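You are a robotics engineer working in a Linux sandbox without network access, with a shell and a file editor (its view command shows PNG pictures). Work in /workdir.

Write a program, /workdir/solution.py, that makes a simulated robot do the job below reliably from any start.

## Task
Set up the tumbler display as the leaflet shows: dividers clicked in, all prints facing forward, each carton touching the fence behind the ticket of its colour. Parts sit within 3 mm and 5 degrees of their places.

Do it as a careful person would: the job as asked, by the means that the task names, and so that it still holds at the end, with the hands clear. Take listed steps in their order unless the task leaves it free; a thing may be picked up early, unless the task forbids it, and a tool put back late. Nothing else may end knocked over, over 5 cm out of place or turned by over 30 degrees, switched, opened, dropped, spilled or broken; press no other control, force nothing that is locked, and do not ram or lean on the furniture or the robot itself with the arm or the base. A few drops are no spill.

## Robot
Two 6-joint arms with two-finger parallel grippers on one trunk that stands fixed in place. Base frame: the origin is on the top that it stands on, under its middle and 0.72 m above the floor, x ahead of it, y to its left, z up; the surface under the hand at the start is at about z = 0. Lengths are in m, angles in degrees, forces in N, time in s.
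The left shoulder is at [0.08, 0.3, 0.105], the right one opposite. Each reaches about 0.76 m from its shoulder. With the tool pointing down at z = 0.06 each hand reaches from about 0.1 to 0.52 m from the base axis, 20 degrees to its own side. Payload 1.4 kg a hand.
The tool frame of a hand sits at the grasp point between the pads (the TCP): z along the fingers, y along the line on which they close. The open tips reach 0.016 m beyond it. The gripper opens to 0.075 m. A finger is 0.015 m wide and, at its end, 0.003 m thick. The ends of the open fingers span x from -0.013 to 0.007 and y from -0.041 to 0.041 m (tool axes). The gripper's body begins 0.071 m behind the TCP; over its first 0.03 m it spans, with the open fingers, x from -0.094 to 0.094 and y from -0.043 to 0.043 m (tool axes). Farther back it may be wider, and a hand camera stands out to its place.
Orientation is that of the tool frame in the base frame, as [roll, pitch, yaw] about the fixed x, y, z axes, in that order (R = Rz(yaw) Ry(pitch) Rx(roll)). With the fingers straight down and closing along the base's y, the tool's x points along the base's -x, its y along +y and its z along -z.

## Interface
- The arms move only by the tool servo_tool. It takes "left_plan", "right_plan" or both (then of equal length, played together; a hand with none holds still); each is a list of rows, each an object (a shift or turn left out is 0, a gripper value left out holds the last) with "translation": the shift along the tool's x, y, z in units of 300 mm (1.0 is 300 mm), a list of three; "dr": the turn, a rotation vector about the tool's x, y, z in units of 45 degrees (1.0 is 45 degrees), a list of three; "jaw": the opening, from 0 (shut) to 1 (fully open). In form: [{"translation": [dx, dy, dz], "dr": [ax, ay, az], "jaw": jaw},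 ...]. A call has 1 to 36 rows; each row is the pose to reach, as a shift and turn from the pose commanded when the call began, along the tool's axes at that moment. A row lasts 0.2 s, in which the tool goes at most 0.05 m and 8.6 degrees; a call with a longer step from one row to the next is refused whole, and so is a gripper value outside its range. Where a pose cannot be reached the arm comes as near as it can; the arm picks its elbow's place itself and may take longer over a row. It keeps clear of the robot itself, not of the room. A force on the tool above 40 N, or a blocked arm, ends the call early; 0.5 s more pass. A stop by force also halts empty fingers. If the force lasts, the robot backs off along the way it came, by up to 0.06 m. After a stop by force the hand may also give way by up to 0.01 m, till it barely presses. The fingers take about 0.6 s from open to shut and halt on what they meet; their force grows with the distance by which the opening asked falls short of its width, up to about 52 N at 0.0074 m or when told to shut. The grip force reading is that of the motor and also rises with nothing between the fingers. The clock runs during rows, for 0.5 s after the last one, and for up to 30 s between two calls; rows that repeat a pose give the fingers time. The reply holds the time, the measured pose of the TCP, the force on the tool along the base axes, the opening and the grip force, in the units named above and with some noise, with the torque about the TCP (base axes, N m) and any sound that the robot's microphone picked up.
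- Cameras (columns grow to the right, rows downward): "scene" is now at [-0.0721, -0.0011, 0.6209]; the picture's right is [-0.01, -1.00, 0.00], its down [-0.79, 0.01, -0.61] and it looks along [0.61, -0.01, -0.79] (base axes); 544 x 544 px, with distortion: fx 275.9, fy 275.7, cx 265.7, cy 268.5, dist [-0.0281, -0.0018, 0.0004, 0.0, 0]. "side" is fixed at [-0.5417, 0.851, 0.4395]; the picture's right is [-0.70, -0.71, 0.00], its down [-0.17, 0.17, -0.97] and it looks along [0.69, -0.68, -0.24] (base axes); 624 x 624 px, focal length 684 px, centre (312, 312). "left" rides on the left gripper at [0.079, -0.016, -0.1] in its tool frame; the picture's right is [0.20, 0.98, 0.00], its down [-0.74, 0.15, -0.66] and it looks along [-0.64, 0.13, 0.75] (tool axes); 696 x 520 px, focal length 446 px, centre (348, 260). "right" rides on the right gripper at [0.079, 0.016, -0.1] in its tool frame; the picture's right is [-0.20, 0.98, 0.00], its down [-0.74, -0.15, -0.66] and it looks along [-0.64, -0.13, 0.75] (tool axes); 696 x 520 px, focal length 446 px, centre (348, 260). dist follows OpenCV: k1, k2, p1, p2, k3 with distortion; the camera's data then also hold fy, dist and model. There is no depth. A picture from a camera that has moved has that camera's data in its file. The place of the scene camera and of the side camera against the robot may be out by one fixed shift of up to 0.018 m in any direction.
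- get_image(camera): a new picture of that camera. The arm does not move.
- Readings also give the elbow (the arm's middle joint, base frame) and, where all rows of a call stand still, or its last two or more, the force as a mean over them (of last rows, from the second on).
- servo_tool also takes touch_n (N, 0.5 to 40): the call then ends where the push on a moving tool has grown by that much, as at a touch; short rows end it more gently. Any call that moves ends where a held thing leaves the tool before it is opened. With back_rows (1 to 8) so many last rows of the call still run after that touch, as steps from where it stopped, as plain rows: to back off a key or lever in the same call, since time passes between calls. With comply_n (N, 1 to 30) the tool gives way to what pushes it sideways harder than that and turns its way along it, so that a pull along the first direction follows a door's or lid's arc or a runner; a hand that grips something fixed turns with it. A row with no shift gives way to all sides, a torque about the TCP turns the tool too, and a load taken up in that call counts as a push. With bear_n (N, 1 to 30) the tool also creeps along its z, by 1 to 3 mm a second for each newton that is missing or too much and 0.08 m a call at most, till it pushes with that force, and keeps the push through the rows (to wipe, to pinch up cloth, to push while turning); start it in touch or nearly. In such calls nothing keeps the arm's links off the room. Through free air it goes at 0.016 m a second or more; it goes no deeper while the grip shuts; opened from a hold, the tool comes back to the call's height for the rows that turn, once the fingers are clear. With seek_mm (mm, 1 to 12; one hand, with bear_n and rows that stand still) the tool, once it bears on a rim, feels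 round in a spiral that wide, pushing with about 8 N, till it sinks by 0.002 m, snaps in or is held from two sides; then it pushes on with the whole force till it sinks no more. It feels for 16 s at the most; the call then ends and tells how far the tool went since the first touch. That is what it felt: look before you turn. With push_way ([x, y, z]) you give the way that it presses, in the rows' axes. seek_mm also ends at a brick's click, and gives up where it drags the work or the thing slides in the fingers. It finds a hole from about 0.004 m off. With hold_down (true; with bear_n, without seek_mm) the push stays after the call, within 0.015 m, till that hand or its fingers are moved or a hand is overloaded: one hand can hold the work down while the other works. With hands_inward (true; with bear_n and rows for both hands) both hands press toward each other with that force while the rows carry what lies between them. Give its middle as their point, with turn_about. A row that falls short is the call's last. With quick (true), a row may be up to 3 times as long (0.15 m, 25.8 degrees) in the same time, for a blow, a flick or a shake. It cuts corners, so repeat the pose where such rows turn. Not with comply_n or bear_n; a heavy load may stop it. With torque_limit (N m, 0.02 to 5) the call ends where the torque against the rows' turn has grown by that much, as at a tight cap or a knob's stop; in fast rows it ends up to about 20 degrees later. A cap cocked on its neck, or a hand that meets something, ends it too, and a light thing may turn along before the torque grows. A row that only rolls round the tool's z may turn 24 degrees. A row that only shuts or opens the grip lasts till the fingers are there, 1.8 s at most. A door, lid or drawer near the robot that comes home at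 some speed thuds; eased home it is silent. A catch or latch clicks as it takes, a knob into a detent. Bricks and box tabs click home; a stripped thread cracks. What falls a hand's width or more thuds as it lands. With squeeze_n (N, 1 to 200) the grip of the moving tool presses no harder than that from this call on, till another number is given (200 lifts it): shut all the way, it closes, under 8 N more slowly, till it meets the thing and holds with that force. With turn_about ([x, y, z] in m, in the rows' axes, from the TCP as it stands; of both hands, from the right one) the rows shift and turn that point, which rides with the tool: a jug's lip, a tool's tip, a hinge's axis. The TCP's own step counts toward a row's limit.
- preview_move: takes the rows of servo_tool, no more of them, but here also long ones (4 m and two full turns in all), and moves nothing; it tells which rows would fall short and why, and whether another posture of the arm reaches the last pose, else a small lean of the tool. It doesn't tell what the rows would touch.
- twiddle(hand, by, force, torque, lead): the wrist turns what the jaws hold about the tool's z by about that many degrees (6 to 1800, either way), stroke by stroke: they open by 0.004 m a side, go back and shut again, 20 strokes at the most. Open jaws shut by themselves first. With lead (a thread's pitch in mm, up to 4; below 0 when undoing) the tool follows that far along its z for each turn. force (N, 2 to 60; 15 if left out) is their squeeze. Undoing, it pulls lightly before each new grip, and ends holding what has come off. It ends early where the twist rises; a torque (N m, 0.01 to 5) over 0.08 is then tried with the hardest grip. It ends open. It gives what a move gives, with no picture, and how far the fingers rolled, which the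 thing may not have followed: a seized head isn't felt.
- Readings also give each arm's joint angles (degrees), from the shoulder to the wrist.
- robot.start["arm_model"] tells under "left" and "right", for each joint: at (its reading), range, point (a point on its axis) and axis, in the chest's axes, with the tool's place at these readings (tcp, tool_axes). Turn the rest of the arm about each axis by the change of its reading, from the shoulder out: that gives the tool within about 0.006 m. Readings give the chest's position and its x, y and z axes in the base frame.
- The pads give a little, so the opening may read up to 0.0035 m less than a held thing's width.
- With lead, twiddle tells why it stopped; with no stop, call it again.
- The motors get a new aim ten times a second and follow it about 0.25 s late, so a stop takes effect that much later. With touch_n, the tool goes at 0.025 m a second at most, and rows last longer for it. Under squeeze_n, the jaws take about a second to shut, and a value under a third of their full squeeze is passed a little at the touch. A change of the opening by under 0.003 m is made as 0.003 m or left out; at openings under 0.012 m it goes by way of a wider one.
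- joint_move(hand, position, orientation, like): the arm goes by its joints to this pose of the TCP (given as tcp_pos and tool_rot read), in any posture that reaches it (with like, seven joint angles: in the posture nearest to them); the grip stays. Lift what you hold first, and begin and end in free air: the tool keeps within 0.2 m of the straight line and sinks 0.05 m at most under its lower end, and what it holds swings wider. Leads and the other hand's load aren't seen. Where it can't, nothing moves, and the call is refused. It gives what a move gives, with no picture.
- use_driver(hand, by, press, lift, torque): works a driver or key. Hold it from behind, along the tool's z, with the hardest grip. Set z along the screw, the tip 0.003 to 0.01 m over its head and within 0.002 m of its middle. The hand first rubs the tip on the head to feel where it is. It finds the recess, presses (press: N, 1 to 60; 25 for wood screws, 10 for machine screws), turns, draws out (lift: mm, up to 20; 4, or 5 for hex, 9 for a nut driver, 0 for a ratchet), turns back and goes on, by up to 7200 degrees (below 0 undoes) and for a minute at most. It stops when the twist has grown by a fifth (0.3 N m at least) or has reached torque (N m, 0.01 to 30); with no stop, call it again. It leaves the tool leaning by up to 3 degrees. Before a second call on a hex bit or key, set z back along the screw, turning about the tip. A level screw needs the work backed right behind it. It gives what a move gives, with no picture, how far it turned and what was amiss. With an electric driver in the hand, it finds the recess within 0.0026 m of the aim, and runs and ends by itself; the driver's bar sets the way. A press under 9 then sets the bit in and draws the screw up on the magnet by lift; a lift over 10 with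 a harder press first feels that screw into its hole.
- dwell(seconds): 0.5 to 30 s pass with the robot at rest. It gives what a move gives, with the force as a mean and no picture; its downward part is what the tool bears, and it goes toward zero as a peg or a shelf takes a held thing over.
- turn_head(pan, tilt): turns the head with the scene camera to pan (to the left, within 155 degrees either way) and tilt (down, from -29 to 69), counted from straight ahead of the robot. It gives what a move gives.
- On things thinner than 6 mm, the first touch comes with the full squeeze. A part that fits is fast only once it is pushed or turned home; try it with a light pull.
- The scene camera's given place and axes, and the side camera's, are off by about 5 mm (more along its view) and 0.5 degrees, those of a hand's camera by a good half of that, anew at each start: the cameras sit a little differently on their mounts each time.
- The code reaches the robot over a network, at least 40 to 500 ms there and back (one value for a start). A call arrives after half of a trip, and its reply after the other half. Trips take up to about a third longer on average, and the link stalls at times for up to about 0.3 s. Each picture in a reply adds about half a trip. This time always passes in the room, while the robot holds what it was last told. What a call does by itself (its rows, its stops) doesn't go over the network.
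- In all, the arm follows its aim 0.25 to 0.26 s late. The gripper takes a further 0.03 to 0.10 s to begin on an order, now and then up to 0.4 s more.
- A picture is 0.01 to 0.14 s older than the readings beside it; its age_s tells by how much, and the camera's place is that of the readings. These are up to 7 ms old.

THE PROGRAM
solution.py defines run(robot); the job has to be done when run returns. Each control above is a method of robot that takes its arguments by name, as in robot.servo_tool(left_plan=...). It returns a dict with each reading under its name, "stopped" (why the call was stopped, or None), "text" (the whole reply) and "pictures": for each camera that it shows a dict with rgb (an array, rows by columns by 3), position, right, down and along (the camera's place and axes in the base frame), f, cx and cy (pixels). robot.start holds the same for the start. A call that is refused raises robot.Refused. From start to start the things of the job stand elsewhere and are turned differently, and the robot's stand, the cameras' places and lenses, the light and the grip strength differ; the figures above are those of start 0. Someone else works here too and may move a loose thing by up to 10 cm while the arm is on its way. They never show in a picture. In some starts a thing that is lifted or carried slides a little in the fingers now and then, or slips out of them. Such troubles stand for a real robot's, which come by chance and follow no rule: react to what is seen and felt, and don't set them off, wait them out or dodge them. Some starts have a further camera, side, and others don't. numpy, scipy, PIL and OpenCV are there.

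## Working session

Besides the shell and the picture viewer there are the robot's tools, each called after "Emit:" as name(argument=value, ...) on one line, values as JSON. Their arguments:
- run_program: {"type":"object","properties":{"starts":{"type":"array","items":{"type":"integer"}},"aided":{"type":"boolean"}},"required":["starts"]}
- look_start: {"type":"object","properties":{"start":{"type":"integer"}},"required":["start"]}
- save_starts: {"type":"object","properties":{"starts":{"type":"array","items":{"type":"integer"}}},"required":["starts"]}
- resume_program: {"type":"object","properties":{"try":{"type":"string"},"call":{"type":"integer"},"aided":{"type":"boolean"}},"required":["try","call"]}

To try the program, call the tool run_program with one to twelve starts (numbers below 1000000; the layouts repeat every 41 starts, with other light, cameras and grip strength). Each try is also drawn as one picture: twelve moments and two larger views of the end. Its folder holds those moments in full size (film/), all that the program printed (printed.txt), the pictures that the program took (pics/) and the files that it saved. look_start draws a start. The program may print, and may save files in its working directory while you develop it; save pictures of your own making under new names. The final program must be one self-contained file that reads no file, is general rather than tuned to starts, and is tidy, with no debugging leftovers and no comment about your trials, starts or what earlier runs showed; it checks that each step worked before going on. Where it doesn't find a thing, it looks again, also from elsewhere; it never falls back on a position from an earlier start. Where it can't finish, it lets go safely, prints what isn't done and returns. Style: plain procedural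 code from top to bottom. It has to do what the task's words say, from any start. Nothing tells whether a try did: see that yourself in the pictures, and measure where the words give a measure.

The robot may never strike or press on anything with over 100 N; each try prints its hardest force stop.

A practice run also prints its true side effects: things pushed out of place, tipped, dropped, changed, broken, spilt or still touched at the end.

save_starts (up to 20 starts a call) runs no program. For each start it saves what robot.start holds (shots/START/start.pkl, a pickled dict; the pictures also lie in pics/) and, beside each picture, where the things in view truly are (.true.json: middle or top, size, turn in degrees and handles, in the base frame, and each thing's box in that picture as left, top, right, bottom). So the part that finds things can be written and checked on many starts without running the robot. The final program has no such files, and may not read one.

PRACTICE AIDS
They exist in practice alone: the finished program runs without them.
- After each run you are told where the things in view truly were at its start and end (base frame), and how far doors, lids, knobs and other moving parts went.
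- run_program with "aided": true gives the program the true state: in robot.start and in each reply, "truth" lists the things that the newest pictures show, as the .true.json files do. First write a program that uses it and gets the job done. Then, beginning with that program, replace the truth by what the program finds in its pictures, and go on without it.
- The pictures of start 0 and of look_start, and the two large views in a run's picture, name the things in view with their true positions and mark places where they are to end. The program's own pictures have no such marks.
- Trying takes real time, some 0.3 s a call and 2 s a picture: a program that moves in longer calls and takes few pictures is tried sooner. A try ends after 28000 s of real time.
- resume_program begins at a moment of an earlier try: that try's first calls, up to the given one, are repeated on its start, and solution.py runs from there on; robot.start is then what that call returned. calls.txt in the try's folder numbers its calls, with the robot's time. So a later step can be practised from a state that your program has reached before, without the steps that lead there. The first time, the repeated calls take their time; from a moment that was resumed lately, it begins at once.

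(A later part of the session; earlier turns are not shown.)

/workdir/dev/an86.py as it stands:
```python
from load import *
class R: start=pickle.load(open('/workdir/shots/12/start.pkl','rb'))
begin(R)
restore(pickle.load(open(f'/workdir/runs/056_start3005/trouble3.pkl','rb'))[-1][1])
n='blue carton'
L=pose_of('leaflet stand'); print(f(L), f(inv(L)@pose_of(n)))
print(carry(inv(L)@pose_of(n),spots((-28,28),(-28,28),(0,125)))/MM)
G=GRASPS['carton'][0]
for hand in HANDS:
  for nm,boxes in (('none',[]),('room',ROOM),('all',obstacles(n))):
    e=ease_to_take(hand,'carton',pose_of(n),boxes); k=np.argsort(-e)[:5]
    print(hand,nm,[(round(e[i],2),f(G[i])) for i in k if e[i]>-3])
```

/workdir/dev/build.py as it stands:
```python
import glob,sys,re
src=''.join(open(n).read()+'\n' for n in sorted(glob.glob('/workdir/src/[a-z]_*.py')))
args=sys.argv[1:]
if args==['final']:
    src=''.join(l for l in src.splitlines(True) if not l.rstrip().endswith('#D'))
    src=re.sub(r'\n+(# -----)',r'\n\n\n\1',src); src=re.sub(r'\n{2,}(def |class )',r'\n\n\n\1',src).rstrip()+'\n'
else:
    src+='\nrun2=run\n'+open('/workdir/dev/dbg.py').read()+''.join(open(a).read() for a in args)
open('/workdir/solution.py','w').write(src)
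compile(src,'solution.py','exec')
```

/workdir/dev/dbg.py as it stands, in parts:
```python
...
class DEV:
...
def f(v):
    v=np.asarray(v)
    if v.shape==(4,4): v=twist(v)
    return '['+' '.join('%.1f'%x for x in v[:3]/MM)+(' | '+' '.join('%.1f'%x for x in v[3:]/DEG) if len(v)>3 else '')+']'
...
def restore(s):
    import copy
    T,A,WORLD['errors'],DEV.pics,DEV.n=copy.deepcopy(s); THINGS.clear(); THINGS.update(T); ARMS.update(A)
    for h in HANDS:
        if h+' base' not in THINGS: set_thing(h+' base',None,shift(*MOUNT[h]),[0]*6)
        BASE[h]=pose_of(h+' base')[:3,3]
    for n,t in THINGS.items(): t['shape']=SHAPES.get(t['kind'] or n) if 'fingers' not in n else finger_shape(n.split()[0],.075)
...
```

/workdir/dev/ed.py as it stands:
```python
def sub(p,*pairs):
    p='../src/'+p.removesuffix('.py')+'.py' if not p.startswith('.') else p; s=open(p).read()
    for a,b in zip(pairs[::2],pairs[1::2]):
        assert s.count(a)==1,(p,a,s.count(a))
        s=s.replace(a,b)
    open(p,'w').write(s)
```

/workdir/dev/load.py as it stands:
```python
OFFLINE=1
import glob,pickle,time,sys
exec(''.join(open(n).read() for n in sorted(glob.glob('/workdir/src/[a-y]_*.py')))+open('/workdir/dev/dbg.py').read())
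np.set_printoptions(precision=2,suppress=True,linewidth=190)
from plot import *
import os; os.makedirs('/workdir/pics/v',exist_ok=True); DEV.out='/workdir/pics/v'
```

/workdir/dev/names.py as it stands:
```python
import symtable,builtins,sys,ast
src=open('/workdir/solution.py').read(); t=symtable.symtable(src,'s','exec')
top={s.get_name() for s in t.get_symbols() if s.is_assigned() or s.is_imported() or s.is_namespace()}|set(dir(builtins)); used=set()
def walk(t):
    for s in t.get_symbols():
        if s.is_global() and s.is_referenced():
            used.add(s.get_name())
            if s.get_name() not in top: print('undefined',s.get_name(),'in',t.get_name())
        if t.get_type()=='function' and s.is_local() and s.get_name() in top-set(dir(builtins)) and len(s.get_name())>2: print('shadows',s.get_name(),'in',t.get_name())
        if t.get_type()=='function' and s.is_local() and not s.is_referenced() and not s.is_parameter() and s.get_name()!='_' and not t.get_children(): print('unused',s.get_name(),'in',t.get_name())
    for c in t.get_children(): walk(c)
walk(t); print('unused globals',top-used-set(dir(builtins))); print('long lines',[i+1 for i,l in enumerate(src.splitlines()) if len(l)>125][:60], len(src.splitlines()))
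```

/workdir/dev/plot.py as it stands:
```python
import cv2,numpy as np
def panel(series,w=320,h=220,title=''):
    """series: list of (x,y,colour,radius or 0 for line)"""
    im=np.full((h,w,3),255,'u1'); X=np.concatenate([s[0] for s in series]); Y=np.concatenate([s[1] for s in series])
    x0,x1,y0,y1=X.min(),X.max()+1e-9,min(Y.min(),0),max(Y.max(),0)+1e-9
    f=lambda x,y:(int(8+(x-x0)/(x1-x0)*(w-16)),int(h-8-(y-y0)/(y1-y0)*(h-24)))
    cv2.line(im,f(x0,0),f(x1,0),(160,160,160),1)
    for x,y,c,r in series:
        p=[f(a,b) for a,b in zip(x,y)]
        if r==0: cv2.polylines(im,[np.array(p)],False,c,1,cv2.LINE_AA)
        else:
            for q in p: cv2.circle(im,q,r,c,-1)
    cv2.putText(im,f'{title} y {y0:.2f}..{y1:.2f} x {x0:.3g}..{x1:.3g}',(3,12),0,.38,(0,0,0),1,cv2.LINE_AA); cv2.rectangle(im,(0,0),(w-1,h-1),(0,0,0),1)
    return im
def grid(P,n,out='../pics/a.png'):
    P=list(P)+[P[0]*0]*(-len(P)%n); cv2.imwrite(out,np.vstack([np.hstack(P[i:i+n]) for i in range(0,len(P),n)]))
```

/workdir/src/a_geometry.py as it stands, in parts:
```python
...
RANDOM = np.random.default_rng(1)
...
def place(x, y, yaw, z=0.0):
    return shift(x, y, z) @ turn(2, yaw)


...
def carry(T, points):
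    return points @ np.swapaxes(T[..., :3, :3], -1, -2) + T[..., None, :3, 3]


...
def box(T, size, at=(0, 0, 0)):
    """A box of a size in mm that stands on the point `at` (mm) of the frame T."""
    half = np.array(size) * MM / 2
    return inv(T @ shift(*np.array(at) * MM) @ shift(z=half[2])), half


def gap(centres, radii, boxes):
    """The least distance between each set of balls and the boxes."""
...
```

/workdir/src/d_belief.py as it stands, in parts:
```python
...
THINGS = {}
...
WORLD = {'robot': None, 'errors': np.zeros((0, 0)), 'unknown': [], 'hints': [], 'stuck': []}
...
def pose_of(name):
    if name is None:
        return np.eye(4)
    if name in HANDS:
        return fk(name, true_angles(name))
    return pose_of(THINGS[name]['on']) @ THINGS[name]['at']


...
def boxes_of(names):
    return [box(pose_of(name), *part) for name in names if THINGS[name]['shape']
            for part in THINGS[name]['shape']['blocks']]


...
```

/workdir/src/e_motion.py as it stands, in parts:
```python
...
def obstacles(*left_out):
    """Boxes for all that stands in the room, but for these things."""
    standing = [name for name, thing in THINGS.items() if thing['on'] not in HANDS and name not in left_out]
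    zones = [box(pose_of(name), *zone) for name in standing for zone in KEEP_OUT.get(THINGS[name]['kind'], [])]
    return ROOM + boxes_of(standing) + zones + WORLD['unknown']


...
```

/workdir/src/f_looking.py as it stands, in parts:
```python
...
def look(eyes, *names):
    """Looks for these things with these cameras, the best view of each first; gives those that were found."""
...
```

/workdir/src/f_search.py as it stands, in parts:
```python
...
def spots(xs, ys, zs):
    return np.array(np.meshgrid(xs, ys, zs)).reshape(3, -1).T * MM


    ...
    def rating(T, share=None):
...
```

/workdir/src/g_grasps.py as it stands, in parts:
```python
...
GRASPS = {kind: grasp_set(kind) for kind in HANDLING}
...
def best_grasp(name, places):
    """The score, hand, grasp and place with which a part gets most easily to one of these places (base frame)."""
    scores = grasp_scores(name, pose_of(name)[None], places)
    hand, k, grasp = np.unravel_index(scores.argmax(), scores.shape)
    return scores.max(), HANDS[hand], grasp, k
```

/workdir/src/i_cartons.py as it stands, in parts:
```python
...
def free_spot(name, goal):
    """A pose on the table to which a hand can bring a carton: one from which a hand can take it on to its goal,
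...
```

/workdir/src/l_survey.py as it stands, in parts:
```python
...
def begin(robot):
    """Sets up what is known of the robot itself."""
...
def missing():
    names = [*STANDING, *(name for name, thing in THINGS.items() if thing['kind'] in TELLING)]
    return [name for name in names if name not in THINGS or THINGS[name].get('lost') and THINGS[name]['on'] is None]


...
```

```bash
cd /workdir/dev; python3 - <<'E'
from ed import sub
sub('f_search','''        patches = [((-24, 24), range(30, 96, 13))] + [(range(-15, 16, 5), range(z, z + 13, 4)) for z in (5, 108)]
''','''        patches = [((-25, 25), (38, 40, 42, 83, 85, 87))] + [(range(-12, 13, 3), (z - 2, z, z + 2)) for z in (26, 99)]
''','''axis=1), 60) - 0.25)''','''axis=1), 35) - 0.3)''')
sub('g_grasps','''        spots += [(0, 70, k * 90) for k in (-1, 1) if kind == 'carton']
''','''        spots += [(k * x, z, k * a) for k in (-1, 1) for x, z, a in ((0, 70, 90), (14, 65, 90), (14, 80, 55))
                  if kind == 'carton']
''')
E
python3 an86.py; cat > an89.py <<'E'
from load import *
DEV.quiet=True
S=pickle.load(open('/workdir/shots/12/start.pkl','rb'))
class R:
    start=S
    def get_image(camera): return S
begin(R)
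restore(pickle.load(open(f'/workdir/runs/056_start3005/trouble3.pkl','rb'))[-1][1])
n='blue carton'
def free_places(name):
    places = place(RANDOM.uniform(0.15, 0.48, 3000), RANDOM.uniform(-0.6, 0.6, 3000), RANDOM.uniform(-np.pi, np.pi, 3000))
    return places[gap(carry(places, spots([0], [0], (10, 120))), 0.04, obstacles(name)[1:]) > 0.035][:250]
import load; load.free_places=free_places
THINGS[n].pop('tried')
spot,score=free_spot(n,None); print(f(spot),score)
s,h,c,_=best_grasp(n,spot[None]); print(s,h,f(GRASPS['carton'][0][c]),f(pose_of(n)@GRASPS['carton'][0][c]), GRASPS['carton'][1][c], GRASPS['carton'][1].min())
E
python3 an89.py
```

```text
[384.1 -235.1 -0.0 | 0.0 -0.0 -127.0] [-87.1 -31.7 28.0 | -69.7 68.5 -68.6]
[[-87.57  -3.67  56.  ]
 [ 37.41  -1.51  56.02]
 [-86.61 -59.66  56.01]
 [ 38.37 -57.5   56.03]
 [-87.56  -3.67   0.  ]
 [ 37.42  -1.52   0.02]
 [-86.6  -59.67   0.01]
 [ 38.38 -57.51   0.03]]
left none [(np.float64(0.1), '[0.0 0.0 101.8 | -0.0 -120.0 -0.0]'), (np.float64(0.09), '[0.0 0.0 86.8 | -0.0 -120.0 -0.0]'), (np.float64(0.07), '[0.0 0.0 70.0 | -127.3 0.0 127.3]'), (np.float64(-0.01), '[0.0 0.0 101.8 | -155.9 0.0 90.0]'), (np.float64(-0.02), '[0.0 0.0 86.8 | -155.9 0.0 90.0]')]
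left room [(np.float64(-0.01), '[0.0 0.0 101.8 | -155.9 0.0 90.0]'), (np.float64(-0.02), '[0.0 0.0 86.8 | -155.9 0.0 90.0]'), (np.float64(-0.06), '[14.0 -0.0 65.0 | -127.3 0.0 127.3]'), (np.float64(-0.24), '[14.0 0.0 80.0 | -0.0 -125.0 -0.0]'), (np.float64(-0.3), '[14.0 -0.0 80.0 | -159.7 0.0 83.1]')]
left all [(np.float64(-0.01), '[0.0 0.0 101.8 | -155.9 0.0 90.0]'), (np.float64(-0.02), '[0.0 0.0 86.8 | -155.9 0.0 90.0]'), (np.float64(-0.06), '[14.0 -0.0 65.0 | -127.3 0.0 127.3]'), (np.float64(-0.24), '[14.0 0.0 80.0 | -0.0 -125.0 -0.0]'), (np.float64(-0.3), '[14.0 -0.0 80.0 | -159.7 0.0 83.1]')]
right none [(np.float64(1.0), '[0.0 0.0 104.0 | -110.4 -110.4 -29.6]'), (np.float64(1.0), '[0.0 0.0 103.3 | -105.7 -105.7 -35.9]'), (np.float64(1.0), '[0.0 0.0 102.2 | -95.8 -95.8 -47.3]'), (np.float64(1.0), '[0.0 0.0 102.8 | -100.8 -100.8 -41.8]'), (np.float64(1.0), '[0.0 0.0 88.3 | -105.7 -105.7 -35.9]')]
right room [(np.float64(1.0), '[0.0 0.0 102.2 | -95.8 -95.8 -47.3]'), (np.float64(1.0), '[0.0 0.0 102.8 | -100.8 -100.8 -41.8]'), (np.float64(1.0), '[0.0 0.0 87.8 | -100.8 -100.8 -41.8]'), (np.float64(1.0), '[0.0 0.0 101.8 | -90.7 -90.7 -52.4]'), (np.float64(1.0), '[0.0 0.0 86.8 | -90.7 -90.7 -52.4]')]
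right all [(np.float64(1.0), '[-0.0 -14.0 80.0 | -94.2 -94.2 -49.0]'), (np.float64(0.51), '[-0.0 -14.0 65.0 | -69.3 -69.3 -69.3]'), (np.float64(-0.08), '[0.0 0.0 91.2 | -123.4 -123.4 -8.1]'), (np.float64(-0.1), '[0.0 0.0 88.3 | -105.7 -105.7 -35.9]'), (np.float64(-0.11), '[0.0 0.0 106.2 | -123.4 -123.4 -8.1]')]
[257.7 -275.3 0.0 | 0.0 0.0 -35.4] 0.42989512184973844
0.42989512184973844 right [-0.0 -14.0 80.0 | -94.2 -94.2 -49.0] [364.2 -211.2 42.0 | -66.9 131.4 21.1] 0.5673469387755101 -0.3
```

```bash
cd /workdir; sed -n 36,170p src/l_survey.py; grep -n "find\|RAISE\|watch" runs/056_start3009/out.txt | head -70 | cut -c1-160
```

```text
def calibrate(hand):
    """Finds where a hand's camera sits from how it sees the fingers."""
    view = take_view(hand)
    locate({**view, 'free': view['bare']}, hand + ' fingers')


def missing():
    names = [*STANDING, *(name for name, thing in THINGS.items() if thing['kind'] in TELLING)]
    return [name for name in names if name not in THINGS or THINGS[name].get('lost') and THINGS[name]['on'] is None]


def find(view, name, least=0.35):
    """Looks for a thing anywhere on the table, or round where it was; a rack comes with its parts.
    A carton that was lost may have fallen over; a plate lies on the table, on a rack or where it was laid.
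    Tells whether it was found with at least this rating; a weaker fit is kept as a hint where to look."""
    known, kind = name in THINGS, kind_of(name)
    area = (pose_of(name)[:2, 3], 0.25 + 0.2 * len(THINGS[name].get('decoys', []))) if known else ((0.3, 0), 0.75)
    rests, sizes = [np.eye(4)] + [LYING['carton']] * (known and name in CARTONS), (50, 50, 0.1, 0.02, 0.02, 10)
    if kind in TELLING:
        rests = shift(z=[0, 0.021] + [pose_of(name)[2, 3]] * int(pose_of(name)[2, 3] > 0.1)) @ LYING[kind]
        rests = [*rests, *rests @ turn(2, np.pi)] if kind == 'ticket' else rests
        sizes = (50, 50, 10, 7, 7, 10)
    rating, T = max((search(view, name, rest, *area) for rest in rests), key=lambda pair: pair[0])
    if rating < least:
        WORLD['hints'] += [box(T, (20, 20, 20))] if rating > 0.1 and not known else []
        return False
    set_thing(name, None, T, sizes, kind=kind, shape=SHAPES[kind])
    if name in CARTONS:
        THINGS[name].update(colour=name.split()[0], votes=np.zeros(4))
    for part, at in {} if known else RACKS.get(name, {}).items():
        set_thing(part, name, at, IN_SLOT, kind=part.split()[0], shape=SHAPES[part.split()[0]])
        if 'ticket' in part:
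            THINGS[part].update(votes=np.zeros(4), paints=np.zeros(3))
    THINGS[name]['lost'] = not locate(view, name, False)
    for part in [name] + riders_of(name):
        if 'votes' in THINGS[part]:
            read_print(view, part)
    return not THINGS[name]['lost']


def nearer_first(point):
    return sorted(HANDS, key=lambda hand: norm(point[:2] - BASE[hand][:2]))


def survey():
    """Finds what is missing: with the head, which turns if need be, and where that can't see, with a free hand."""
    robot, (pan, tilt) = WORLD['robot'], WORLD['robot'].start['head pan, tilt']
    WORLD['hints'] = []
    for swing in (0, 30, -30):
        if missing():
            if swing:
                robot.turn_head(pan=pan + swing, tilt=tilt)
            view = take_view('scene')
            for name in missing():
                find(view, name)
            if swing:
                robot.turn_head(pan=pan, tilt=tilt)
    table, view = spots(range(75, 600, 25), range(-650, 651, 25), [20]), None
    table = table[np.min([norm(table - BASE[hand], axis=1) for hand in HANDS], 0) < 0.55]
    table = table[gap(table[:, None], 0, obstacles(*missing())[1:]) > 0]
    need = np.where(gap(table[:, None], 0, boxes_of(set(missing()) & set(THINGS)) + WORLD['hints']) < 0.1, 8.0, 1.0)
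    for _ in range(12):
        if set(missing()) <= {'leaflet stand'}:
            break
        need[visible(view or take_view('scene'), table)] *= 0.25
        around = norm(table[:, None] - table, axis=2) < 0.08
        k = (around @ need).argmax()
        need[around[k]] *= 0.4
        set_thing('spot', None, shift(*table[k, :2]), [0] * 6, shape=SHAPES['spot'])
        WORLD['unknown'] = [box(shift(0.65), (1000, 2000, max(STANDING.get(name, 0.04) for name in missing()) / MM))]
        for hand in nearer_first(table[k]):
            if not riders_of(hand) and watch(hand, 'spot'):
                view = take_view(hand)
                for name in sorted(set(STANDING) & set(THINGS), key=lambda name: name in missing()):
                    if THINGS[name]['on'] is None and locate(view, name):
                        THINGS[name]['lost'] = False
                for name in missing():
                    find(view, name)
                park(hand)
                break
        WORLD['unknown'] = []
    if 'leaflet stand' in THINGS:
        THINGS['leaflet stand']['lost'] = False
    for name in set(missing()) - {'leaflet stand'}:
        raise Trouble(f'the {name} is nowhere to be seen')


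def inspect(name, hands, facing=ANYHOW):
    """Takes a close look at a thing with the first of these hands that can. Tells whether it was seen."""
    for hand in hands:
        if not riders_of(hand):
            base = THINGS[name]['on']
            if base in HANDS:
                base = None
            else:
                park(other(hand))
            if watch(hand, name, *[base] * bool(base), facing=facing):
                parts = [part for part in riders_of(base or name) if 'votes' in THINGS[part] and part != name]
                return name in look([hand], *[base] * bool(base), name, *parts)
    return False


def read_tickets():
    """Looks at the tickets in their rack for their colours and their fronts. Tells whether the colours are clear."""
    tickets = list(RACKS['ticket rack'])
    for name in riders_of('ticket rack') * 2:
        if THINGS[name]['votes'].max() < 0.25 or THINGS[name]['paints'].max() < 0.5:
            inspect(name, nearer_first(pose_of(name)[:3, 3]), FACE_ON)
    usual = np.sign(sum(THINGS[name]['votes'] for name in tickets))
    paints = np.array([THINGS[name]['paints'] for name in tickets])
    colours = linear_sum_assignment(-paints)[1]
    for name, colour in zip(tickets, colours):
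        THINGS[name].update(colour=list(LANES)[colour], votes=THINGS[name]['votes'] + 0.2 * usual)
        face_front(name)
        DEV.say('  ticket', name, THINGS[name]['colour'], g(THINGS[name]['paints']), g(THINGS[name]['votes'], 2))  #D
    return np.median(paints[range(3), colours]) > 0.4


def get_to_know():
    """Looks closely at all things of the job, for their exact places, their colours and their fronts."""
    survey()
    for hand in HANDS:
        inspect('deck', [hand])
    for name in ('divider rack', 'header rack', 'ticket rack'):
        hands = nearer_first(pose_of(name)[:3, 3])
        if not inspect(name, hands, FACE_ON if name == 'ticket rack' else ANYHOW):
            inspect(name, hands[::-1])
    read_tickets()
3:  find header rack False [0.69 0.68 0.68] [324.4 197.8 0.0 | 0.0 0.0 -89.6]
5:  find leaflet stand False [0.79 0.79 0.79] [438.1 -93.1 0.0 | -0.0 -0.0 -97.5]
7:  find deck False [0.80 0.80 0.80] [230.3 -121.7 0.0 | 0.0 0.0 -22.3]
9:  find divider rack False [0.62 0.62 0.62] [146.6 165.0 0.0 | 0.0 0.0 -0.3]
11:  find yellow carton False [0.61 0.60 0.60] [343.9 -406.5 0.0 | 0.0 0.0 -21.3]
13:  find pink carton False [0.77 0.77 0.77] [198.7 -511.4 0.0 | 0.0 0.0 75.7]
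15:  find blue carton False [0.70 0.70 0.70] [231.8 -344.0 0.0 | 0.0 0.0 67.9]
17:  find ticket rack False [0.13 0.11 0.10] [302.3 -380.3 0.0 | 0.0 0.0 -24.8]
18:  find ticket rack False [0.11 0.10 0.08] [307.4 -387.1 0.0 | 0.0 0.0 150.8]
19:  find ticket rack False [0.11 0.10 0.10] [309.6 -377.7 0.0 | 0.0 0.0 150.1]
20:    watch right ('spot',) 200 [1.06 1.17 1.18]
30:  find ticket rack False [0.08 0.07 0.07] [133.8 -548.6 0.0 | -0.0 -0.0 -135.9]
33:    watch right ('spot',) 200 [1.07 1.17 1.22]
43:  find ticket rack False [0.13 0.08 0.06] [203.3 -581.6 0.0 | -0.0 -0.0 -106.1]
46:    watch right ('spot',) 200 [1.21 1.22 1.25]
56:  find ticket rack False [0.16 0.03 0.03] [214.2 -253.6 0.0 | 0.0 0.0 -87.3]
59:    watch right ('spot',) 51 [1.16 1.18 1.23]
69:  find ticket rack False [0.27 0.27 0.27] [112.8 -383.3 0.0 | -0.0 -0.0 -91.1]
72:    watch left ('spot',) 200 [0.81 0.86 0.86]
82:  find ticket rack False [] []
85:    watch right ('spot',) 200 [0.96 0.98 0.98]
95:  find ticket rack False [0.24 0.23 0.23] [114.7 -380.7 0.0 | 0.0 0.0 89.0]
98:    watch right ('spot',) 200 [1.03 1.07 1.07]
108:  find ticket rack False [0.26 0.12 0.10] [113.5 -383.9 0.0 | 0.0 0.0 89.4]
111:    watch left ('spot',) 51 [0.86 0.91 0.93]
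121:  find ticket rack False [] []
124:    watch right ('spot',) 200 [1.02 1.16 1.20]
134:  find ticket rack False [0.12 0.12 0.09] [172.2 -560.2 0.0 | 0.0 0.0 28.5]
137:    watch left ('spot',) 200 [1.54 1.61 1.70]
147:  find ticket rack False [0.10 0.06 0.05] [305.7 307.2 0.0 | 0.0 0.0 82.7]
150:    watch right ('spot',) 200 [1.03 1.05 1.07]
160:  find ticket rack False [0.12 0.10 0.03] [220.8 -441.4 0.0 | 0.0 0.0 87.4]
163:    watch left ('spot',) 200 [0.82 0.85 0.87]
173:  find ticket rack False [] []
176:RAISE 1 the ticket rack is nowhere to be seen @ run run set_up persist get_to_know survey call 44
183:  find ticket rack False [0.16 0.13 0.10] [415.8 -424.9 0.0 | 0.0 0.0 -39.6]
184:  find ticket rack False [0.11 0.09 0.07] [384.5 -451.6 0.0 | 0.0 0.0 126.3]
185:  find ticket rack False [0.12 0.11 0.09] [423.0 -427.9 0.0 | 0.0 0.0 -34.4]
186:    watch right ('spot',) 200 [0.92 1.07 1.09]
196:  find ticket rack False [0.12 0.06 0.00] [402.6 -336.4 0.0 | 0.0 0.0 51.1]
199:    watch right ('spot',) 200 [1.13 1.20 1.21]
209:  find ticket rack False [0.14 0.13 0.13] [125.6 -547.2 0.0 | 0.0 0.0 156.0]
212:    watch right ('spot',) 200 [1.15 1.17 1.18]
222:  find ticket rack False [0.11 0.10 0.08] [314.2 -354.4 0.0 | 0.0 0.0 -71.7]
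225:    watch right ('spot',) 200 [1.16 1.17 1.21]
235:  find ticket rack False [0.12 0.12 0.10] [134.3 -355.0 0.0 | 0.0 0.0 158.7]
238:    watch right ('spot',) 200 [1.11 1.16 1.17]
248:  find ticket rack False [0.07 0.05 0.04] [401.4 -329.5 0.0 | 0.0 0.0 68.6]
251:    watch left ('spot',) 200 [0.81 0.87 0.87]
261:  find ticket rack False [] []
264:    watch right ('spot',) 200 [0.93 0.93 1.04]
274:  find ticket rack False [0.26 0.26 0.26] [116.7 -386.7 0.0 | -0.0 -0.0 -91.1]
277:    watch left ('spot',) 140 [0.84 0.86 0.87]
287:  find ticket rack False [0.12 0.07 0.06] [330.8 224.3 0.0 | 0.0 0.0 110.4]
290:    watch right ('spot',) 57 [1.02 1.06 1.07]
300:  find ticket rack False [0.26 0.26 0.25] [117.6 -385.6 0.0 | -0.0 -0.0 -90.9]
303:    watch left ('spot',) 200 [1.55 1.61 1.64]
313:  find ticket rack False [0.09 0.09 0.09] [293.9 113.9 0.0 | -0.0 -0.0 -90.7]
316:    watch right ('spot',) 200 [1.05 1.07 1.09]
326:  find ticket rack False [0.10 0.10 0.10] [70.3 -453.2 0.0 | 0.0 0.0 151.1]
329:    watch right ('spot',) 200 [1.08 1.16 1.26]
339:  find ticket rack False [0.08 0.06 0.06] [445.8 -170.3 0.0 | 0.0 0.0 94.6]
342:RAISE 2 the ticket rack is nowhere to be seen @ run set_up persist recover check_table survey call 85
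349:  find ticket rack False [0.06 0.06 0.05] [297.9 -361.3 0.0 | 0.0 0.0 167.9]
350:  find ticket rack False [0.10 0.10 0.09] [413.9 -447.6 0.0 | 0.0 0.0 -47.5]
351:  find ticket rack False [0.11 0.08 0.07] [422.8 -430.2 0.0 | 0.0 0.0 134.0]
352:    watch right ('spot',) 200 [1.04 1.07 1.08]
362:  find ticket rack False [0.11 0.11 0.08] [431.3 -354.0 0.0 | -0.0 -0.0 -154.9]
365:    watch right ('spot',) 200 [1.05 1.08 1.09]
375:  find ticket rack False [0.26 0.20 0.15] [408.8 -477.4 0.0 | 0.0 0.0 -72.9]
```

```bash
cd /workdir; grep -n "find tick" runs/056_start3009/out.txt | tail -8 | cut -c1-160; for r in runs/05[456]_*; do echo $r; grep "find ticket rack" $r/out.txt | head -12 | cut -c25-100; done 2>/dev/null | head -80; sed -n 95,168p src/f_search.py
```

```text
351:  find ticket rack False [0.11 0.08 0.07] [422.8 -430.2 0.0 | 0.0 0.0 134.0]
362:  find ticket rack False [0.11 0.11 0.08] [431.3 -354.0 0.0 | -0.0 -0.0 -154.9]
375:  find ticket rack False [0.26 0.20 0.15] [408.8 -477.4 0.0 | 0.0 0.0 -72.9]
388:  find ticket rack False [0.01 0.00 0.00] [352.1 -410.2 0.0 | 0.0 0.0 69.5]
401:  find ticket rack False [0.00 0.00 0.00] [352.1 -529.0 0.0 | -0.0 -0.0 -179.1]
414:  find ticket rack False [0.10 0.09 0.07] [147.3 -475.7 0.0 | 0.0 0.0 162.8]
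427:  find ticket rack False [] []
440:  find ticket rack False [0.40 0.40 0.40] [118.7 -383.4 0.0 | 0.0 0.0 89.5]
runs/054_start3005
 [0.31 0.30 0.30] [51.9 -116.3 0.0 | 0.0 0.0 44.9]
 [0.42 0.38 0.38] [52.3 -123.1 0.0 | -0.0 -0.0 -134.9]
runs/054_start3007
 [0.22 0.22 0.22] [185.4 -473.8 0.0 | -0.0 -0.0 -90.9]
 [0.13 0.10 0.10] [183.1 -495.7 0.0 | 0.0 0.0 92.6]
 [0.09 0.09 0.09] [188.6 -476.2 0.0 | -0.0 -0.0 -92.1]
 [0.07 0.07 0.07] [437.0 533.6 0.0 | 0.0 0.0 -3.9]
 [] []
 [0.03 0.03 0.02] [-56.6 618.0 0.0 | 0.0 0.0 -37.6]
 [0.23 0.22 0.21] [167.8 -471.7 0.0 | 0.0 0.0 89.8]
 [0.11 0.10 0.08] [255.2 -263.0 0.0 | 0.0 0.0 74.4]
 [0.06 0.05 0.03] [211.6 -354.3 0.0 | 0.0 0.0 89.8]
 [0.08 0.08 0.08] [-85.6 618.4 0.0 | 0.0 0.0 138.8]
 [0.13 0.11 0.09] [620.2 -537.0 0.0 | -0.0 -0.0 -169.0]
 [0.11 0.10 0.09] [371.9 43.2 0.0 | 0.0 0.0 -74.7]
runs/054_start3008
 [0.34 0.34 0.30] [234.9 -521.1 0.0 | 0.0 0.0 90.1]
 [0.51 0.50 0.50] [234.3 -517.8 0.0 | 0.0 0.0 -89.9]
runs/055_start285
 [0.28 0.27 0.27] [268.0 -466.8 0.0 | 0.0 0.0 90.6]
 [0.41 0.41 0.41] [264.4 -464.6 0.0 | 0.0 0.0 90.6]
runs/055_start3005
 [0.33 0.30 0.30] [52.5 -116.8 0.0 | 0.0 0.0 46.4]
 [0.42 0.39 0.39] [52.3 -123.1 0.0 | -0.0 -0.0 -134.9]
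runs/055_start3009
 [0.13 0.09 0.08] [203.7 -587.2 0.0 | -0.0 -0.0 -92.4]
 [0.05 0.05 0.05] [409.5 -466.8 0.0 | 0.0 0.0 -53.0]
 [0.05 0.00 0.00] [212.8 -559.5 0.0 | 0.0 0.0 89.9]
 [] []
 [0.12 0.06 0.04] [296.6 -534.1 0.0 | 0.0 0.0 169.0]
 [0.32 0.32 0.32] [118.7 -381.8 0.0 | -0.0 -0.0 -90.0]
 [] []
 [0.10 0.09 0.09] [558.8 23.3 0.0 | 0.0 0.0 154.1]
 [0.15 0.06 0.04] [358.2 -327.3 0.0 | 0.0 0.0 75.2]
 [0.08 0.06 0.05] [429.9 -466.5 0.0 | -0.0 -0.0 -162.6]
 [] []
 [0.10 0.07 0.06] [294.3 180.7 0.0 | 0.0 0.0 90.4]
runs/056_start2999
 [0.09 0.07 0.07] [313.2 -416.4 0.0 | 0.0 0.0 -52.4]
 [0.10 0.07 0.07] [293.5 -404.8 0.0 | 0.0 0.0 115.9]
 [0.04 0.04 0.03] [256.8 -394.4 0.0 | 0.0 0.0 155.5]
 [] []
 [0.09 0.08 0.08] [127.1 -382.3 0.0 | 0.0 0.0 84.8]
 [] []
 [0.35 0.35 0.34] [124.8 -377.4 0.0 | -0.0 -0.0 -90.3]
 [0.08 0.08 0.07] [266.8 -356.0 0.0 | 0.0 0.0 -33.2]
 [0.09 0.07 0.00] [250.8 -376.9 0.0 | 0.0 0.0 -5.9]
 [0.14 0.12 0.12] [346.4 177.0 0.0 | 0.0 0.0 89.9]
 [0.39 0.39 0.39] [121.2 -384.1 0.0 | 0.0 0.0 89.7]
runs/056_start3005
 [0.60 0.59 0.59] [51.7 -116.4 0.0 | -0.0 -0.0 -134.7]
runs/056_start3009
 [0.13 0.11 0.10] [302.3 -380.3 0.0 | 0.0 0.0 -24.8]
 [0.11 0.10 0.08] [307.4 -387.1 0.0 | 0.0 0.0 150.8]
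 [0.11 0.10 0.10] [309.6 -377.7 0.0 | 0.0 0.0 150.1]
 [0.08 0.07 0.07] [133.8 -548.6 0.0 | -0.0 -0.0 -135.9]
 [0.13 0.08 0.06] [203.3 -581.6 0.0 | -0.0 -0.0 -106.1]
 [0.16 0.03 0.03] [214.2 -253.6 0.0 | 0.0 0.0 -87.3]
 [0.27 0.27 0.27] [112.8 -383.3 0.0 | -0.0 -0.0 -91.1]
 [] []
 [0.24 0.23 0.23] [114.7 -380.7 0.0 | 0.0 0.0 89.0]
 [0.26 0.12 0.10] [113.5 -383.9 0.0 | 0.0 0.0 89.4]
 [] []
 [0.12 0.12 0.09] [172.2 -560.2 0.0 | 0.0 0.0 28.5]
    lengths = (points[:, 2] - camera[2, 3]) / np.minimum(rays[:, 2], -0.01)
    tries = np.c_[(camera[:3, 3] + rays * lengths[:, None] - carry(turn(2, yaw), points[:, None])[:, 0])[:, :2], yaw]
    tries = tries[norm(tries[:, :2] - near, axis=1) < within][:20000]
    some = RANDOM.permutation(np.flatnonzero(model['points'][:, 2] > 0.002))[:60]
    ends = np.array([model['points'][some], model['points'][some] + model['ways'][some] * 2 * MM], np.float32)
    for reach in (12, 8, 5) if len(tries) else ():
        if reach < 12:
            noise = RANDOM.normal(size=(60 * len(tries), 3)) * reach * (MM, MM, DEG)
            tries = np.vstack([tries, np.repeat(tries, 60, 0) + noise])
        poses = (inv(camera) @ place(*tries.T)).astype(np.float32)
        uv, ahead = (project(view, carry(poses, points)) for points in ends)
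        score = 0.1 + edge_match(view, uv, (ahead - uv)[..., ::-1] * (1, -1), reach).mean(1)
        for mask, (_, points) in zip(masks, marks):
            points = carry(poses, points.astype(np.float32))
            uv = project(view, points)
            score *= (0.05 + np.where(points[..., 2] < pixel(view['free'], uv), pixel(mask, uv), 0.3).mean(1)) ** 0.7
        rest, tries = tries[np.argsort(-score)[:3000]], []
        while len(rest) and len(tries) < 60:
            tries.append(rest[0])
            apart = rest - rest[0]
            rest = rest[np.hypot(norm(apart[:, :2], axis=1) / 0.015, wrap(apart[:, 2]) / 0.3) > 1]
        tries = np.array(tries)
    return place(*tries.T)


def search(view, name, rest, near, within):
    """Looks for a thing that rests on the table in a certain way, within a distance of a point.
    Gives how well the best pose fits, from 0 to 1, and that pose."""
    camera, marks, kind = pose_of(view['camera']), marks_of(name, rest), kind_of(name)
    riders = riders_of(name)
    solids = [(SHAPES[kind], rest)] + [(THINGS[part]['shape'], THINGS[part]['at']) for part in riders]
    if name not in THINGS:
        solids += [(SHAPES[part.split()[0]], at) for part, at in RACKS.get(name, {}).items()]
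    model, own = joined(solids), [box(at, *part) for solid, at in solids for part in solid['blocks']]
    others = boxes_of([thing for thing in THINGS if thing != name and thing not in riders])
    masks, found = [np.dstack([painted(view, [paint]) for paint in paints]) for paints, _ in marks], []

    def rating(T, share=None):
        boxes, seen_as = own + [(to_box @ T, half) for to_box, half in others], inv(camera) @ T
        if share is None:
            k, uv, normals = in_sight(view, model, seen_as, boxes)
            share = edge_match(view, uv, normals, 6).sum() / (len(k) + 10)
        for mask, (_, points) in zip(masks, marks):
            at = carry(seen_as, points)
            uv = project(view, at)
            seen = (at[:, 2] < pixel(view['free'], uv)) & ~hidden(points, inv(seen_as)[:3, 3], boxes)
            hits = (pixel(mask, uv[seen]).sum(0) * mask.shape[2] + 0.3) / (seen.sum() + 1.5)
            share *= np.minimum(hits, 1).prod() ** (1 / len(marks) / len(hits))
        return share

    def fits_in(T):
        if kind not in TELLING:
            return gap(carry(T, model['points'][::9]), 0, others) > -0.015
        alike = THINGS[name].get('decoys', []) + [box(pose_of('deck'), (258, 180, 90), (0, 0, -20))] * (kind == 'fence')
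        return gap(carry(T, model['points']), 0, others + alike) > -0.004

    for T in sorted(filter(fits_in, guesses(view, model, marks, near, within)), key=rating, reverse=True)[:6]:
        spread = np.diag([8 * MM, 8 * MM, 3 * MM, 1 * DEG, 1 * DEG, 7 * DEG])
        around = [(to_box @ T, half) for to_box, half in others]
        z, _, share, seen = fit(view, model, inv(camera) @ T, spread, own + around)
        T = T @ nudge(spread @ z)
        level = place(*T[:2, 3], yaw_of(T))
        if kind not in TELLING or fits_in(level):
            found.append((rating(T, share * seen / (seen + 10)), level @ rest))
    DEV.say('  find', name, rest[2, 2] < 0.5, g(sorted([x[0] for x in found])[::-1][:3], 2), found and f(max(found, key=lambda pair: pair[0])[1]))  #D
    return max(found, key=lambda pair: pair[0], default=(0, None))


def visible(view, points):
    """Which of these points (base frame) the camera sees."""
    camera = pose_of(view['camera'])
    at = carry(inv(camera), points)
    in_view = (at[:, 2] > 0.02) & (at[:, 2] < pixel(view['free'], project(view, at)))
    return in_view & ~hidden(points, camera[:3, 3], boxes_of(THINGS))
```

```bash
cd /workdir/dev; python3 - <<'E'
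from ed import sub
sub('l_survey','''    Tells whether it was found with at least this rating; a weaker fit is kept as a hint where to look."""
''','''    Tells whether it was found with at least this rating. A weaker fit is kept as a hint where to look, and will do
    once a hand's camera bears it out."""
''','''    if rating < least:
        WORLD['hints'] += [box(T, (20, 20, 20))] if rating > 0.1 and not known else []
        return False
''','''    if rating < (least if known else 0.2):
        return False
    borne_out = any(hinted == name and norm(at - T[:3, 3]) < 0.012 for hinted, at in WORLD['hints'])
    if rating < least and (view['camera'] == 'scene camera' or not borne_out):
        WORLD['hints'].append((name, T[:3, 3]))
        return False
''','''    need = np.where(gap(table[:, None], 0, boxes_of(set(missing()) & set(THINGS)) + WORLD['hints']) < 0.1, 8.0, 1.0)
''','''    need = np.where(gap(table[:, None], 0, boxes_of(set(missing()) & set(THINGS))) < 0.1, 8.0, 1.0)
''','''        around = norm(table[:, None] - table, axis=2) < 0.08
        k = (around @ need).argmax()
''','''        around = norm(table[:, None] - table, axis=2) < 0.08
        hints = sum(norm(table - at, axis=1) < 0.08 for name, at in WORLD['hints'] if name in missing())
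        k = (around @ (need * (1 + 20 * hints))).argmax()
''')
E
cat all3.sh; (time bash all3.sh) 2>&1 | tail -50 | cut -c1-200
```

```text
(timeout 570 python3 t3.py $(seq 0 2 40) > /tmp/a.txt 2>&1 & timeout 570 python3 t3.py $(seq 1 2 40) > /tmp/b.txt 2>&1; wait); sort -n /tmp/a.txt /tmp/b.txt | sed 's/0\././g; s/ [lr]\.[6-9]//g; s/ [lr]1.0//g'
0 [rd 4/4 359 11 -138] t t r1.1 t r1.1 F1.0 F1.0 14s
1 [rd 6/6 375 -111 -101] r.5 l.3 t t F1.0 r.5 F1.0 12s
2 t [rd 10/10 325 -318 -85] r.5 r.5 t [rh 1/1 325 -338 -75] t t F1.0 F1.0 22s
3 [rd 11/11 271 -136 166] r.5 r.5 F1.0 [rh 12/13 271 -156 -74] [lh 1/1 271 -176 -64] F1.0 8s
4 [rd 1/1 254 -107 173] r.5 F1.0 [rh 16/17 234 -127 -27] F1.0 7s
5 [ld 17/17 387 81 -149] l.3 t l1.1 t r1.1 t r1.1 F1.0 r.4 F1.0 18s
6 [rd 4/4 300 -102 -99] [rh 12/12 280 -202 141] l.4 r.4 F1.0 r.5 r.5 [rh 2/2 320 -202 151] r-.0 F1.0 13s
7 [ld 4/4 322 31 -138] r1.1 t r1.1 t F1.0 F1.0 15s
8 [rd 7/7 365 12 -130] t l1.1 t r1.1 t r1.1 F1.0 F1.0 16s
9 [ld 10/10 263 16 -105] t r1.1 r1.1 F1.0 F.9 9s
10 [ld 12/12 293 -2 -107] t r1.1 t r1.1 t F1.0 F1.0 18s
11 [rd 7/7 384 -169 6] t F1.0 F.9 10s
12 [ld 11/17 241 143 -120] [ld 6/6 281 163 -60] r.2 l.5 [lh 3/3 261 123 -90] t t t r1.1 F1.0 F1.0 27s
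13 [rd 3/3 366 6 -141] t l1.1 t t r1.1 F1.0 F1.0 17s
14 [rd 8/8 317 -149 -7] t t F1.0 F1.0 17s
15 [rd 4/4 362 -193 -1] t t t F1.0 F.4 19s
16 [ld 7/7 304 -94 -92] l.4 t F1.0 [lh 4/4 244 -114 -52] r-.0 F1.0 13s
17 [rd 5/5 305 -250 -141] t F1.0 [rh 5/6 305 -250 -91] r.5 F1.0 15s
18 t [rd 4/4 314 -258 -89] r.5 r.5 [lh 8/9 274 -158 -9] t t F1.0 r.5 F1.0 28s
19 [rd 10/10 290 -246 -176] r.5 r1.1 t F1.0 [rh 9/9 310 -266 -86] F1.0 17s
20 [ld 11/11 236 -87 -119] t r1.1 t r1.1 F1.0 F1.0 13s
21 [ld 3/3 275 10 -117] t r1.1 t r.5 F1.0 F1.0 16s
22 [rd 12/14 359 -205 -62] [rd 2/2 359 -185 -42] t F1.0 F1.0 19s
23 [ld 9/9 308 3 -106] t l1.1 t r1.1 t F1.0 F1.0 17s
24 [rd 16/16 287 -133 164] r.5 F1.0 [rh 12/13 307 -233 -86] r.5 F1.0 7s
25 [rd 9/9 383 -157 6] r1.1 t F1.0 F.9 12s
26 [ld 15/15 349 5 -134] t r1.1 F1.0 F1.0 9s
27 [ld 13/13 351 21 -133] t r1.1 t r1.1 F1.0 F1.0 13s
28 t r1.1 t r1.1 F1.0 r.4 [rh 2/2 347 16 -140] F1.0 13s
29 [ld 13/13 363 8 -133] F1.0 F1.0 5s
30 [rd 10/10 249 -81 -115] t F1.0 F1.0 11s
31 [ld 11/11 358 -6 -120] t r1.1 t r1.1 F1.0 F1.0 13s
32 [rd 8/8 357 -226 -83] r.4 t r1.1 [lh 7/7 417 -246 -13] t t r.5 F1.0 F1.0 23s
33 [ld 4/4 303 -3 -104] r.5 t r1.1 t r1.1 F1.0 F1.0 14s
34 [rd 11/11 324 -245 -84] r.4 r.4 [lh 6/8 324 -245 -24] [rh 2/2 324 -225 -4] F1.0 F.6 13s
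35 [rd 8/8 374 -16 -117] t r1.1 F1.0 F1.0 10s
36 [ld 10/10 347 0 -129] t r1.1 t r1.1 t F1.0 F1.0 11s
37 [rd 5/6 363 -242 -75] r.4 r.4 [lh 5/9 323 -242 -25] [rh 4/4 343 -222 15] t t F1.0 F.8 24s
38 [ld 13/13 357 -18 -110] t l1.1 t r1.1 t r1.1 F1.0 F1.0 13s
39 [rd 7/7 352 -139 -3] l.5 l.5 t F1.0 F.9 12s
40 [rd 13/13 362 -169 -26] l.5 t F1.0 F1.0 11s

real	5m23.551s
user	10m3.197s
sys	0m9.659s
```

```bash
cd /workdir/dev; python3 build.py final; python3 names.py | grep -v 'shadows\|unused . \|unused .* in '; python3 wrap.py; awk 'length>120{print FILENAME": "FNR": "$0}' ../solution.py; grep -c . ../solution.py; grep -n "DEV\|#D" ../solution.py | head
```

```text
unused globals {'grasp_set', '_', 'run', 'pinch_set'}
long lines [] 2769
LEFT
h_parts.py
    """Shifts a pose of the tool along the pads and across them, by as little as keeps the fingers off the arm's base."""
../solution.py: 1447:     """Shifts a pose of the tool along the pads and across them, by as little as keeps the fingers off the arm's base."""
2311
```

```bash
cd /workdir/dev; python3 - <<'E'
from ed import sub
sub('h_parts','''by as little as keeps the fingers off the arm's base."""''','''by as little as keeps the fingers off the base."""''')
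E
python3 build.py final; awk 'length>120{print FILENAME": "FNR": "$0}' ../solution.py; cp ../solution.py ../solution_run058.py
```

```text
(no output)
```

Emit:
run_program(starts=[3040,3010,3011])

```text
start 3040: the program ran to its end; ended at 2156 s after 1585 calls; force stops 0; side effects: none; picture: runs/058_start3040/film.png
truly, at the start (base frame, m): display deck middle [0.28, -0.102, 0.019], turned -59.0 degrees; front fence middle [0.288, 0.2, 0.023], turned -90.0 degrees; header board middle [0.336, 0.199, 0.1], turned -90.0 degrees; little tumbler carton middle [0.219, -0.387, 0.063], turned 109.0 degrees; yellow price ticket middle [0.12, -0.38, 0.024], turned -90.0 degrees; little tumbler carton middle [0.31, -0.411, 0.063], turned -177.0 degrees; pink price ticket middle [0.12, -0.442, 0.024], turned -90.0 degrees; little tumbler carton middle [0.178, -0.304, 0.063], turned 94.0 degrees; blue price ticket middle [0.12, -0.318, 0.024], turned -90.0 degrees; lane divider middle [0.16, 0.23, 0.034], turned -90.0 degrees; lane divider middle [0.16, 0.19, 0.034], turned -90.0 degrees; lane divider middle [0.16, 0.15, 0.034], turned -90.0 degrees; lane divider middle [0.16, 0.11, 0.034], turned -90.0 degrees; tumbler shipping case middle [0.55, 0.41, 0.068], turned -87.0 degrees
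truly, at the end (base frame, m): display deck middle [0.257, -0.129, 0.019], turned -35.0 degrees; front fence middle [0.228, -0.172, 0.025], turned 145.0 degrees; header board middle [0.298, -0.072, 0.102], turned -35.0 degrees; little tumbler carton middle [0.193, -0.111, 0.081], turned -33.0 degrees; yellow price ticket middle [0.16, -0.154, 0.026], turned -35.0 degrees; little tumbler carton middle [0.247, -0.147, 0.081], turned -32.0 degrees; pink price ticket middle [0.214, -0.192, 0.026], turned -35.0 degrees; little tumbler carton middle [0.304, -0.182, 0.081], turned -32.0 degrees; blue price ticket middle [0.12, -0.318, 0.024], turned -90.0 degrees; lane divider middle [0.343, -0.179, 0.036], turned 146.0 degrees; lane divider middle [0.289, -0.142, 0.036], turned -35.0 degrees; lane divider middle [0.235, -0.104, 0.036], turned -35.0 degrees; lane divider middle [0.181, -0.066, 0.036], turned -35.0 degrees
Trouble: the header does not find its slot
Trouble: the yellow carton faces the wrong way
Trouble: the pink carton slipped out of the fingers
Trouble: the hand met something on its way to the blue carton
Trouble: the blue carton slipped out of the fingers
Trouble: the fence is not where it was
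Trouble: the hand met something on its way to the ticket 1
Trouble: the arm did not get there
Trouble: the hand met something on its way to the ticket 1
Trouble: the arm did not get there
Trouble: the arm did not get there
Trouble: no hand can bring the ticket 1 to its place
Trouble: no hand can bring the ticket 1 to its place
Trouble: no hand can bring the ticket 1 to its place
Not done: the ticket at 66 mm (no hand can bring the ticket 1 to its place).

start 3010: the program ran to its end; ended at 2068 s after 1287 calls; force stops 0; side effects: none; picture: runs/058_start3010/film.png
truly, at the start (base frame, m): display deck middle [0.265, -0.25, 0.019], turned -91.0 degrees; front fence middle [0.388, 0.05, 0.023], turned -90.0 degrees; header board middle [0.434, 0.05, 0.1], turned -90.0 degrees; little tumbler carton middle [0.401, -0.547, 0.063], turned 93.0 degrees; yellow price ticket middle [0.22, -0.53, 0.024], turned -90.0 degrees; little tumbler carton middle [0.36, -0.654, 0.063], turned 34.0 degrees; pink price ticket middle [0.22, -0.592, 0.024], turned -90.0 degrees; little tumbler carton middle [0.381, -0.432, 0.063], turned 122.0 degrees; blue price ticket middle [0.22, -0.468, 0.024], turned -90.0 degrees; lane divider middle [0.26, 0.08, 0.034], turned -90.0 degrees; lane divider middle [0.26, 0.04, 0.034], turned -90.0 degrees; lane divider middle [0.26, 0.0, 0.034], turned -90.0 degrees; lane divider middle [0.26, -0.04, 0.034], turned -90.0 degrees; leaflet middle [0.581, -0.475, 0.133], turned -80.0 degrees; tumbler shipping case middle [0.65, 0.26, 0.068], turned -87.0 degrees
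truly, at the end (base frame, m): display deck middle [0.315, -0.283, 0.019], turned -81.0 degrees; front fence middle [0.263, -0.29, 0.025], turned -81.0 degrees; header board middle [0.386, -0.272, 0.102], turned -81.0 degrees; little tumbler carton middle [0.282, -0.22, 0.081], turned -82.0 degrees; yellow price ticket middle [0.23, -0.228, 0.026], turned -81.0 degrees; little tumbler carton middle [0.293, -0.284, 0.081], turned -83.0 degrees; pink price ticket middle [0.24, -0.293, 0.026], turned -81.0 degrees; little tumbler carton middle [0.302, -0.349, 0.081], turned -83.0 degrees; blue price ticket middle [0.249, -0.359, 0.026], turned -81.0 degrees; lane divider middle [0.337, -0.379, 0.036], turned -81.0 degrees; lane divider middle [0.327, -0.314, 0.036], turned -81.0 degrees; lane divider middle [0.318, -0.249, 0.036], turned -81.0 degrees; lane divider middle [0.308, -0.184, 0.036], turned -81.0 degrees
Trouble: the fence does not find its slot
The display is set up.

start 3011: the program ran to its end; ended at 1715 s after 1172 calls; force stops 0; side effects: none; picture: runs/058_start3011/film.png
truly, at the start (base frame, m): display deck middle [0.234, -0.198, 0.019], turned -79.0 degrees; front fence middle [0.288, 0.1, 0.023], turned -90.0 degrees; header board middle [0.334, 0.1, 0.1], turned -90.0 degrees; little tumbler carton middle [0.372, -0.471, 0.063], turned 101.0 degrees; yellow price ticket middle [0.12, -0.48, 0.024], turned -90.0 degrees; little tumbler carton middle [0.216, -0.61, 0.063], turned 25.0 degrees; pink price ticket middle [0.12, -0.542, 0.024], turned -90.0 degrees; little tumbler carton middle [0.202, -0.415, 0.063], turned 123.0 degrees; blue price ticket middle [0.12, -0.418, 0.024], turned -90.0 degrees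; lane divider middle [0.16, 0.13, 0.034], turned -90.0 degrees; lane divider middle [0.16, 0.09, 0.034], turned -90.0 degrees; lane divider middle [0.16, 0.05, 0.034], turned -90.0 degrees; lane divider middle [0.16, 0.01, 0.034], turned -90.0 degrees; leaflet middle [0.529, -0.226, 0.133], turned -90.0 degrees; tumbler shipping case middle [0.55, 0.31, 0.068], turned -87.0 degrees
truly, at the end (base frame, m): display deck middle [0.253, -0.19, 0.019], turned 125.0 degrees; front fence middle [0.296, -0.159, 0.025], turned 125.0 degrees; header board middle [0.194, -0.231, 0.102], turned 125.0 degrees; little tumbler carton middle [0.309, -0.229, 0.081], turned 125.0 degrees; yellow price ticket middle [0.353, -0.201, 0.026], turned 125.0 degrees; little tumbler carton middle [0.272, -0.177, 0.081], turned 125.0 degrees; pink price ticket middle [0.315, -0.146, 0.026], turned 125.0 degrees; little tumbler carton middle [0.235, -0.124, 0.081], turned 125.0 degrees; blue price ticket middle [0.278, -0.093, 0.026], turned 125.0 degrees; lane divider middle [0.228, -0.168, 0.036], turned -55.0 degrees; lane divider middle [0.304, -0.276, 0.036], turned 126.0 degrees; lane divider middle [0.266, -0.222, 0.036], turned 125.0 degrees; lane divider middle [0.19, -0.114, 0.036], turned -55.0 degrees
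Trouble: the yellow carton does not sit right
Trouble: the pink carton does not sit right
The display is set up.
```

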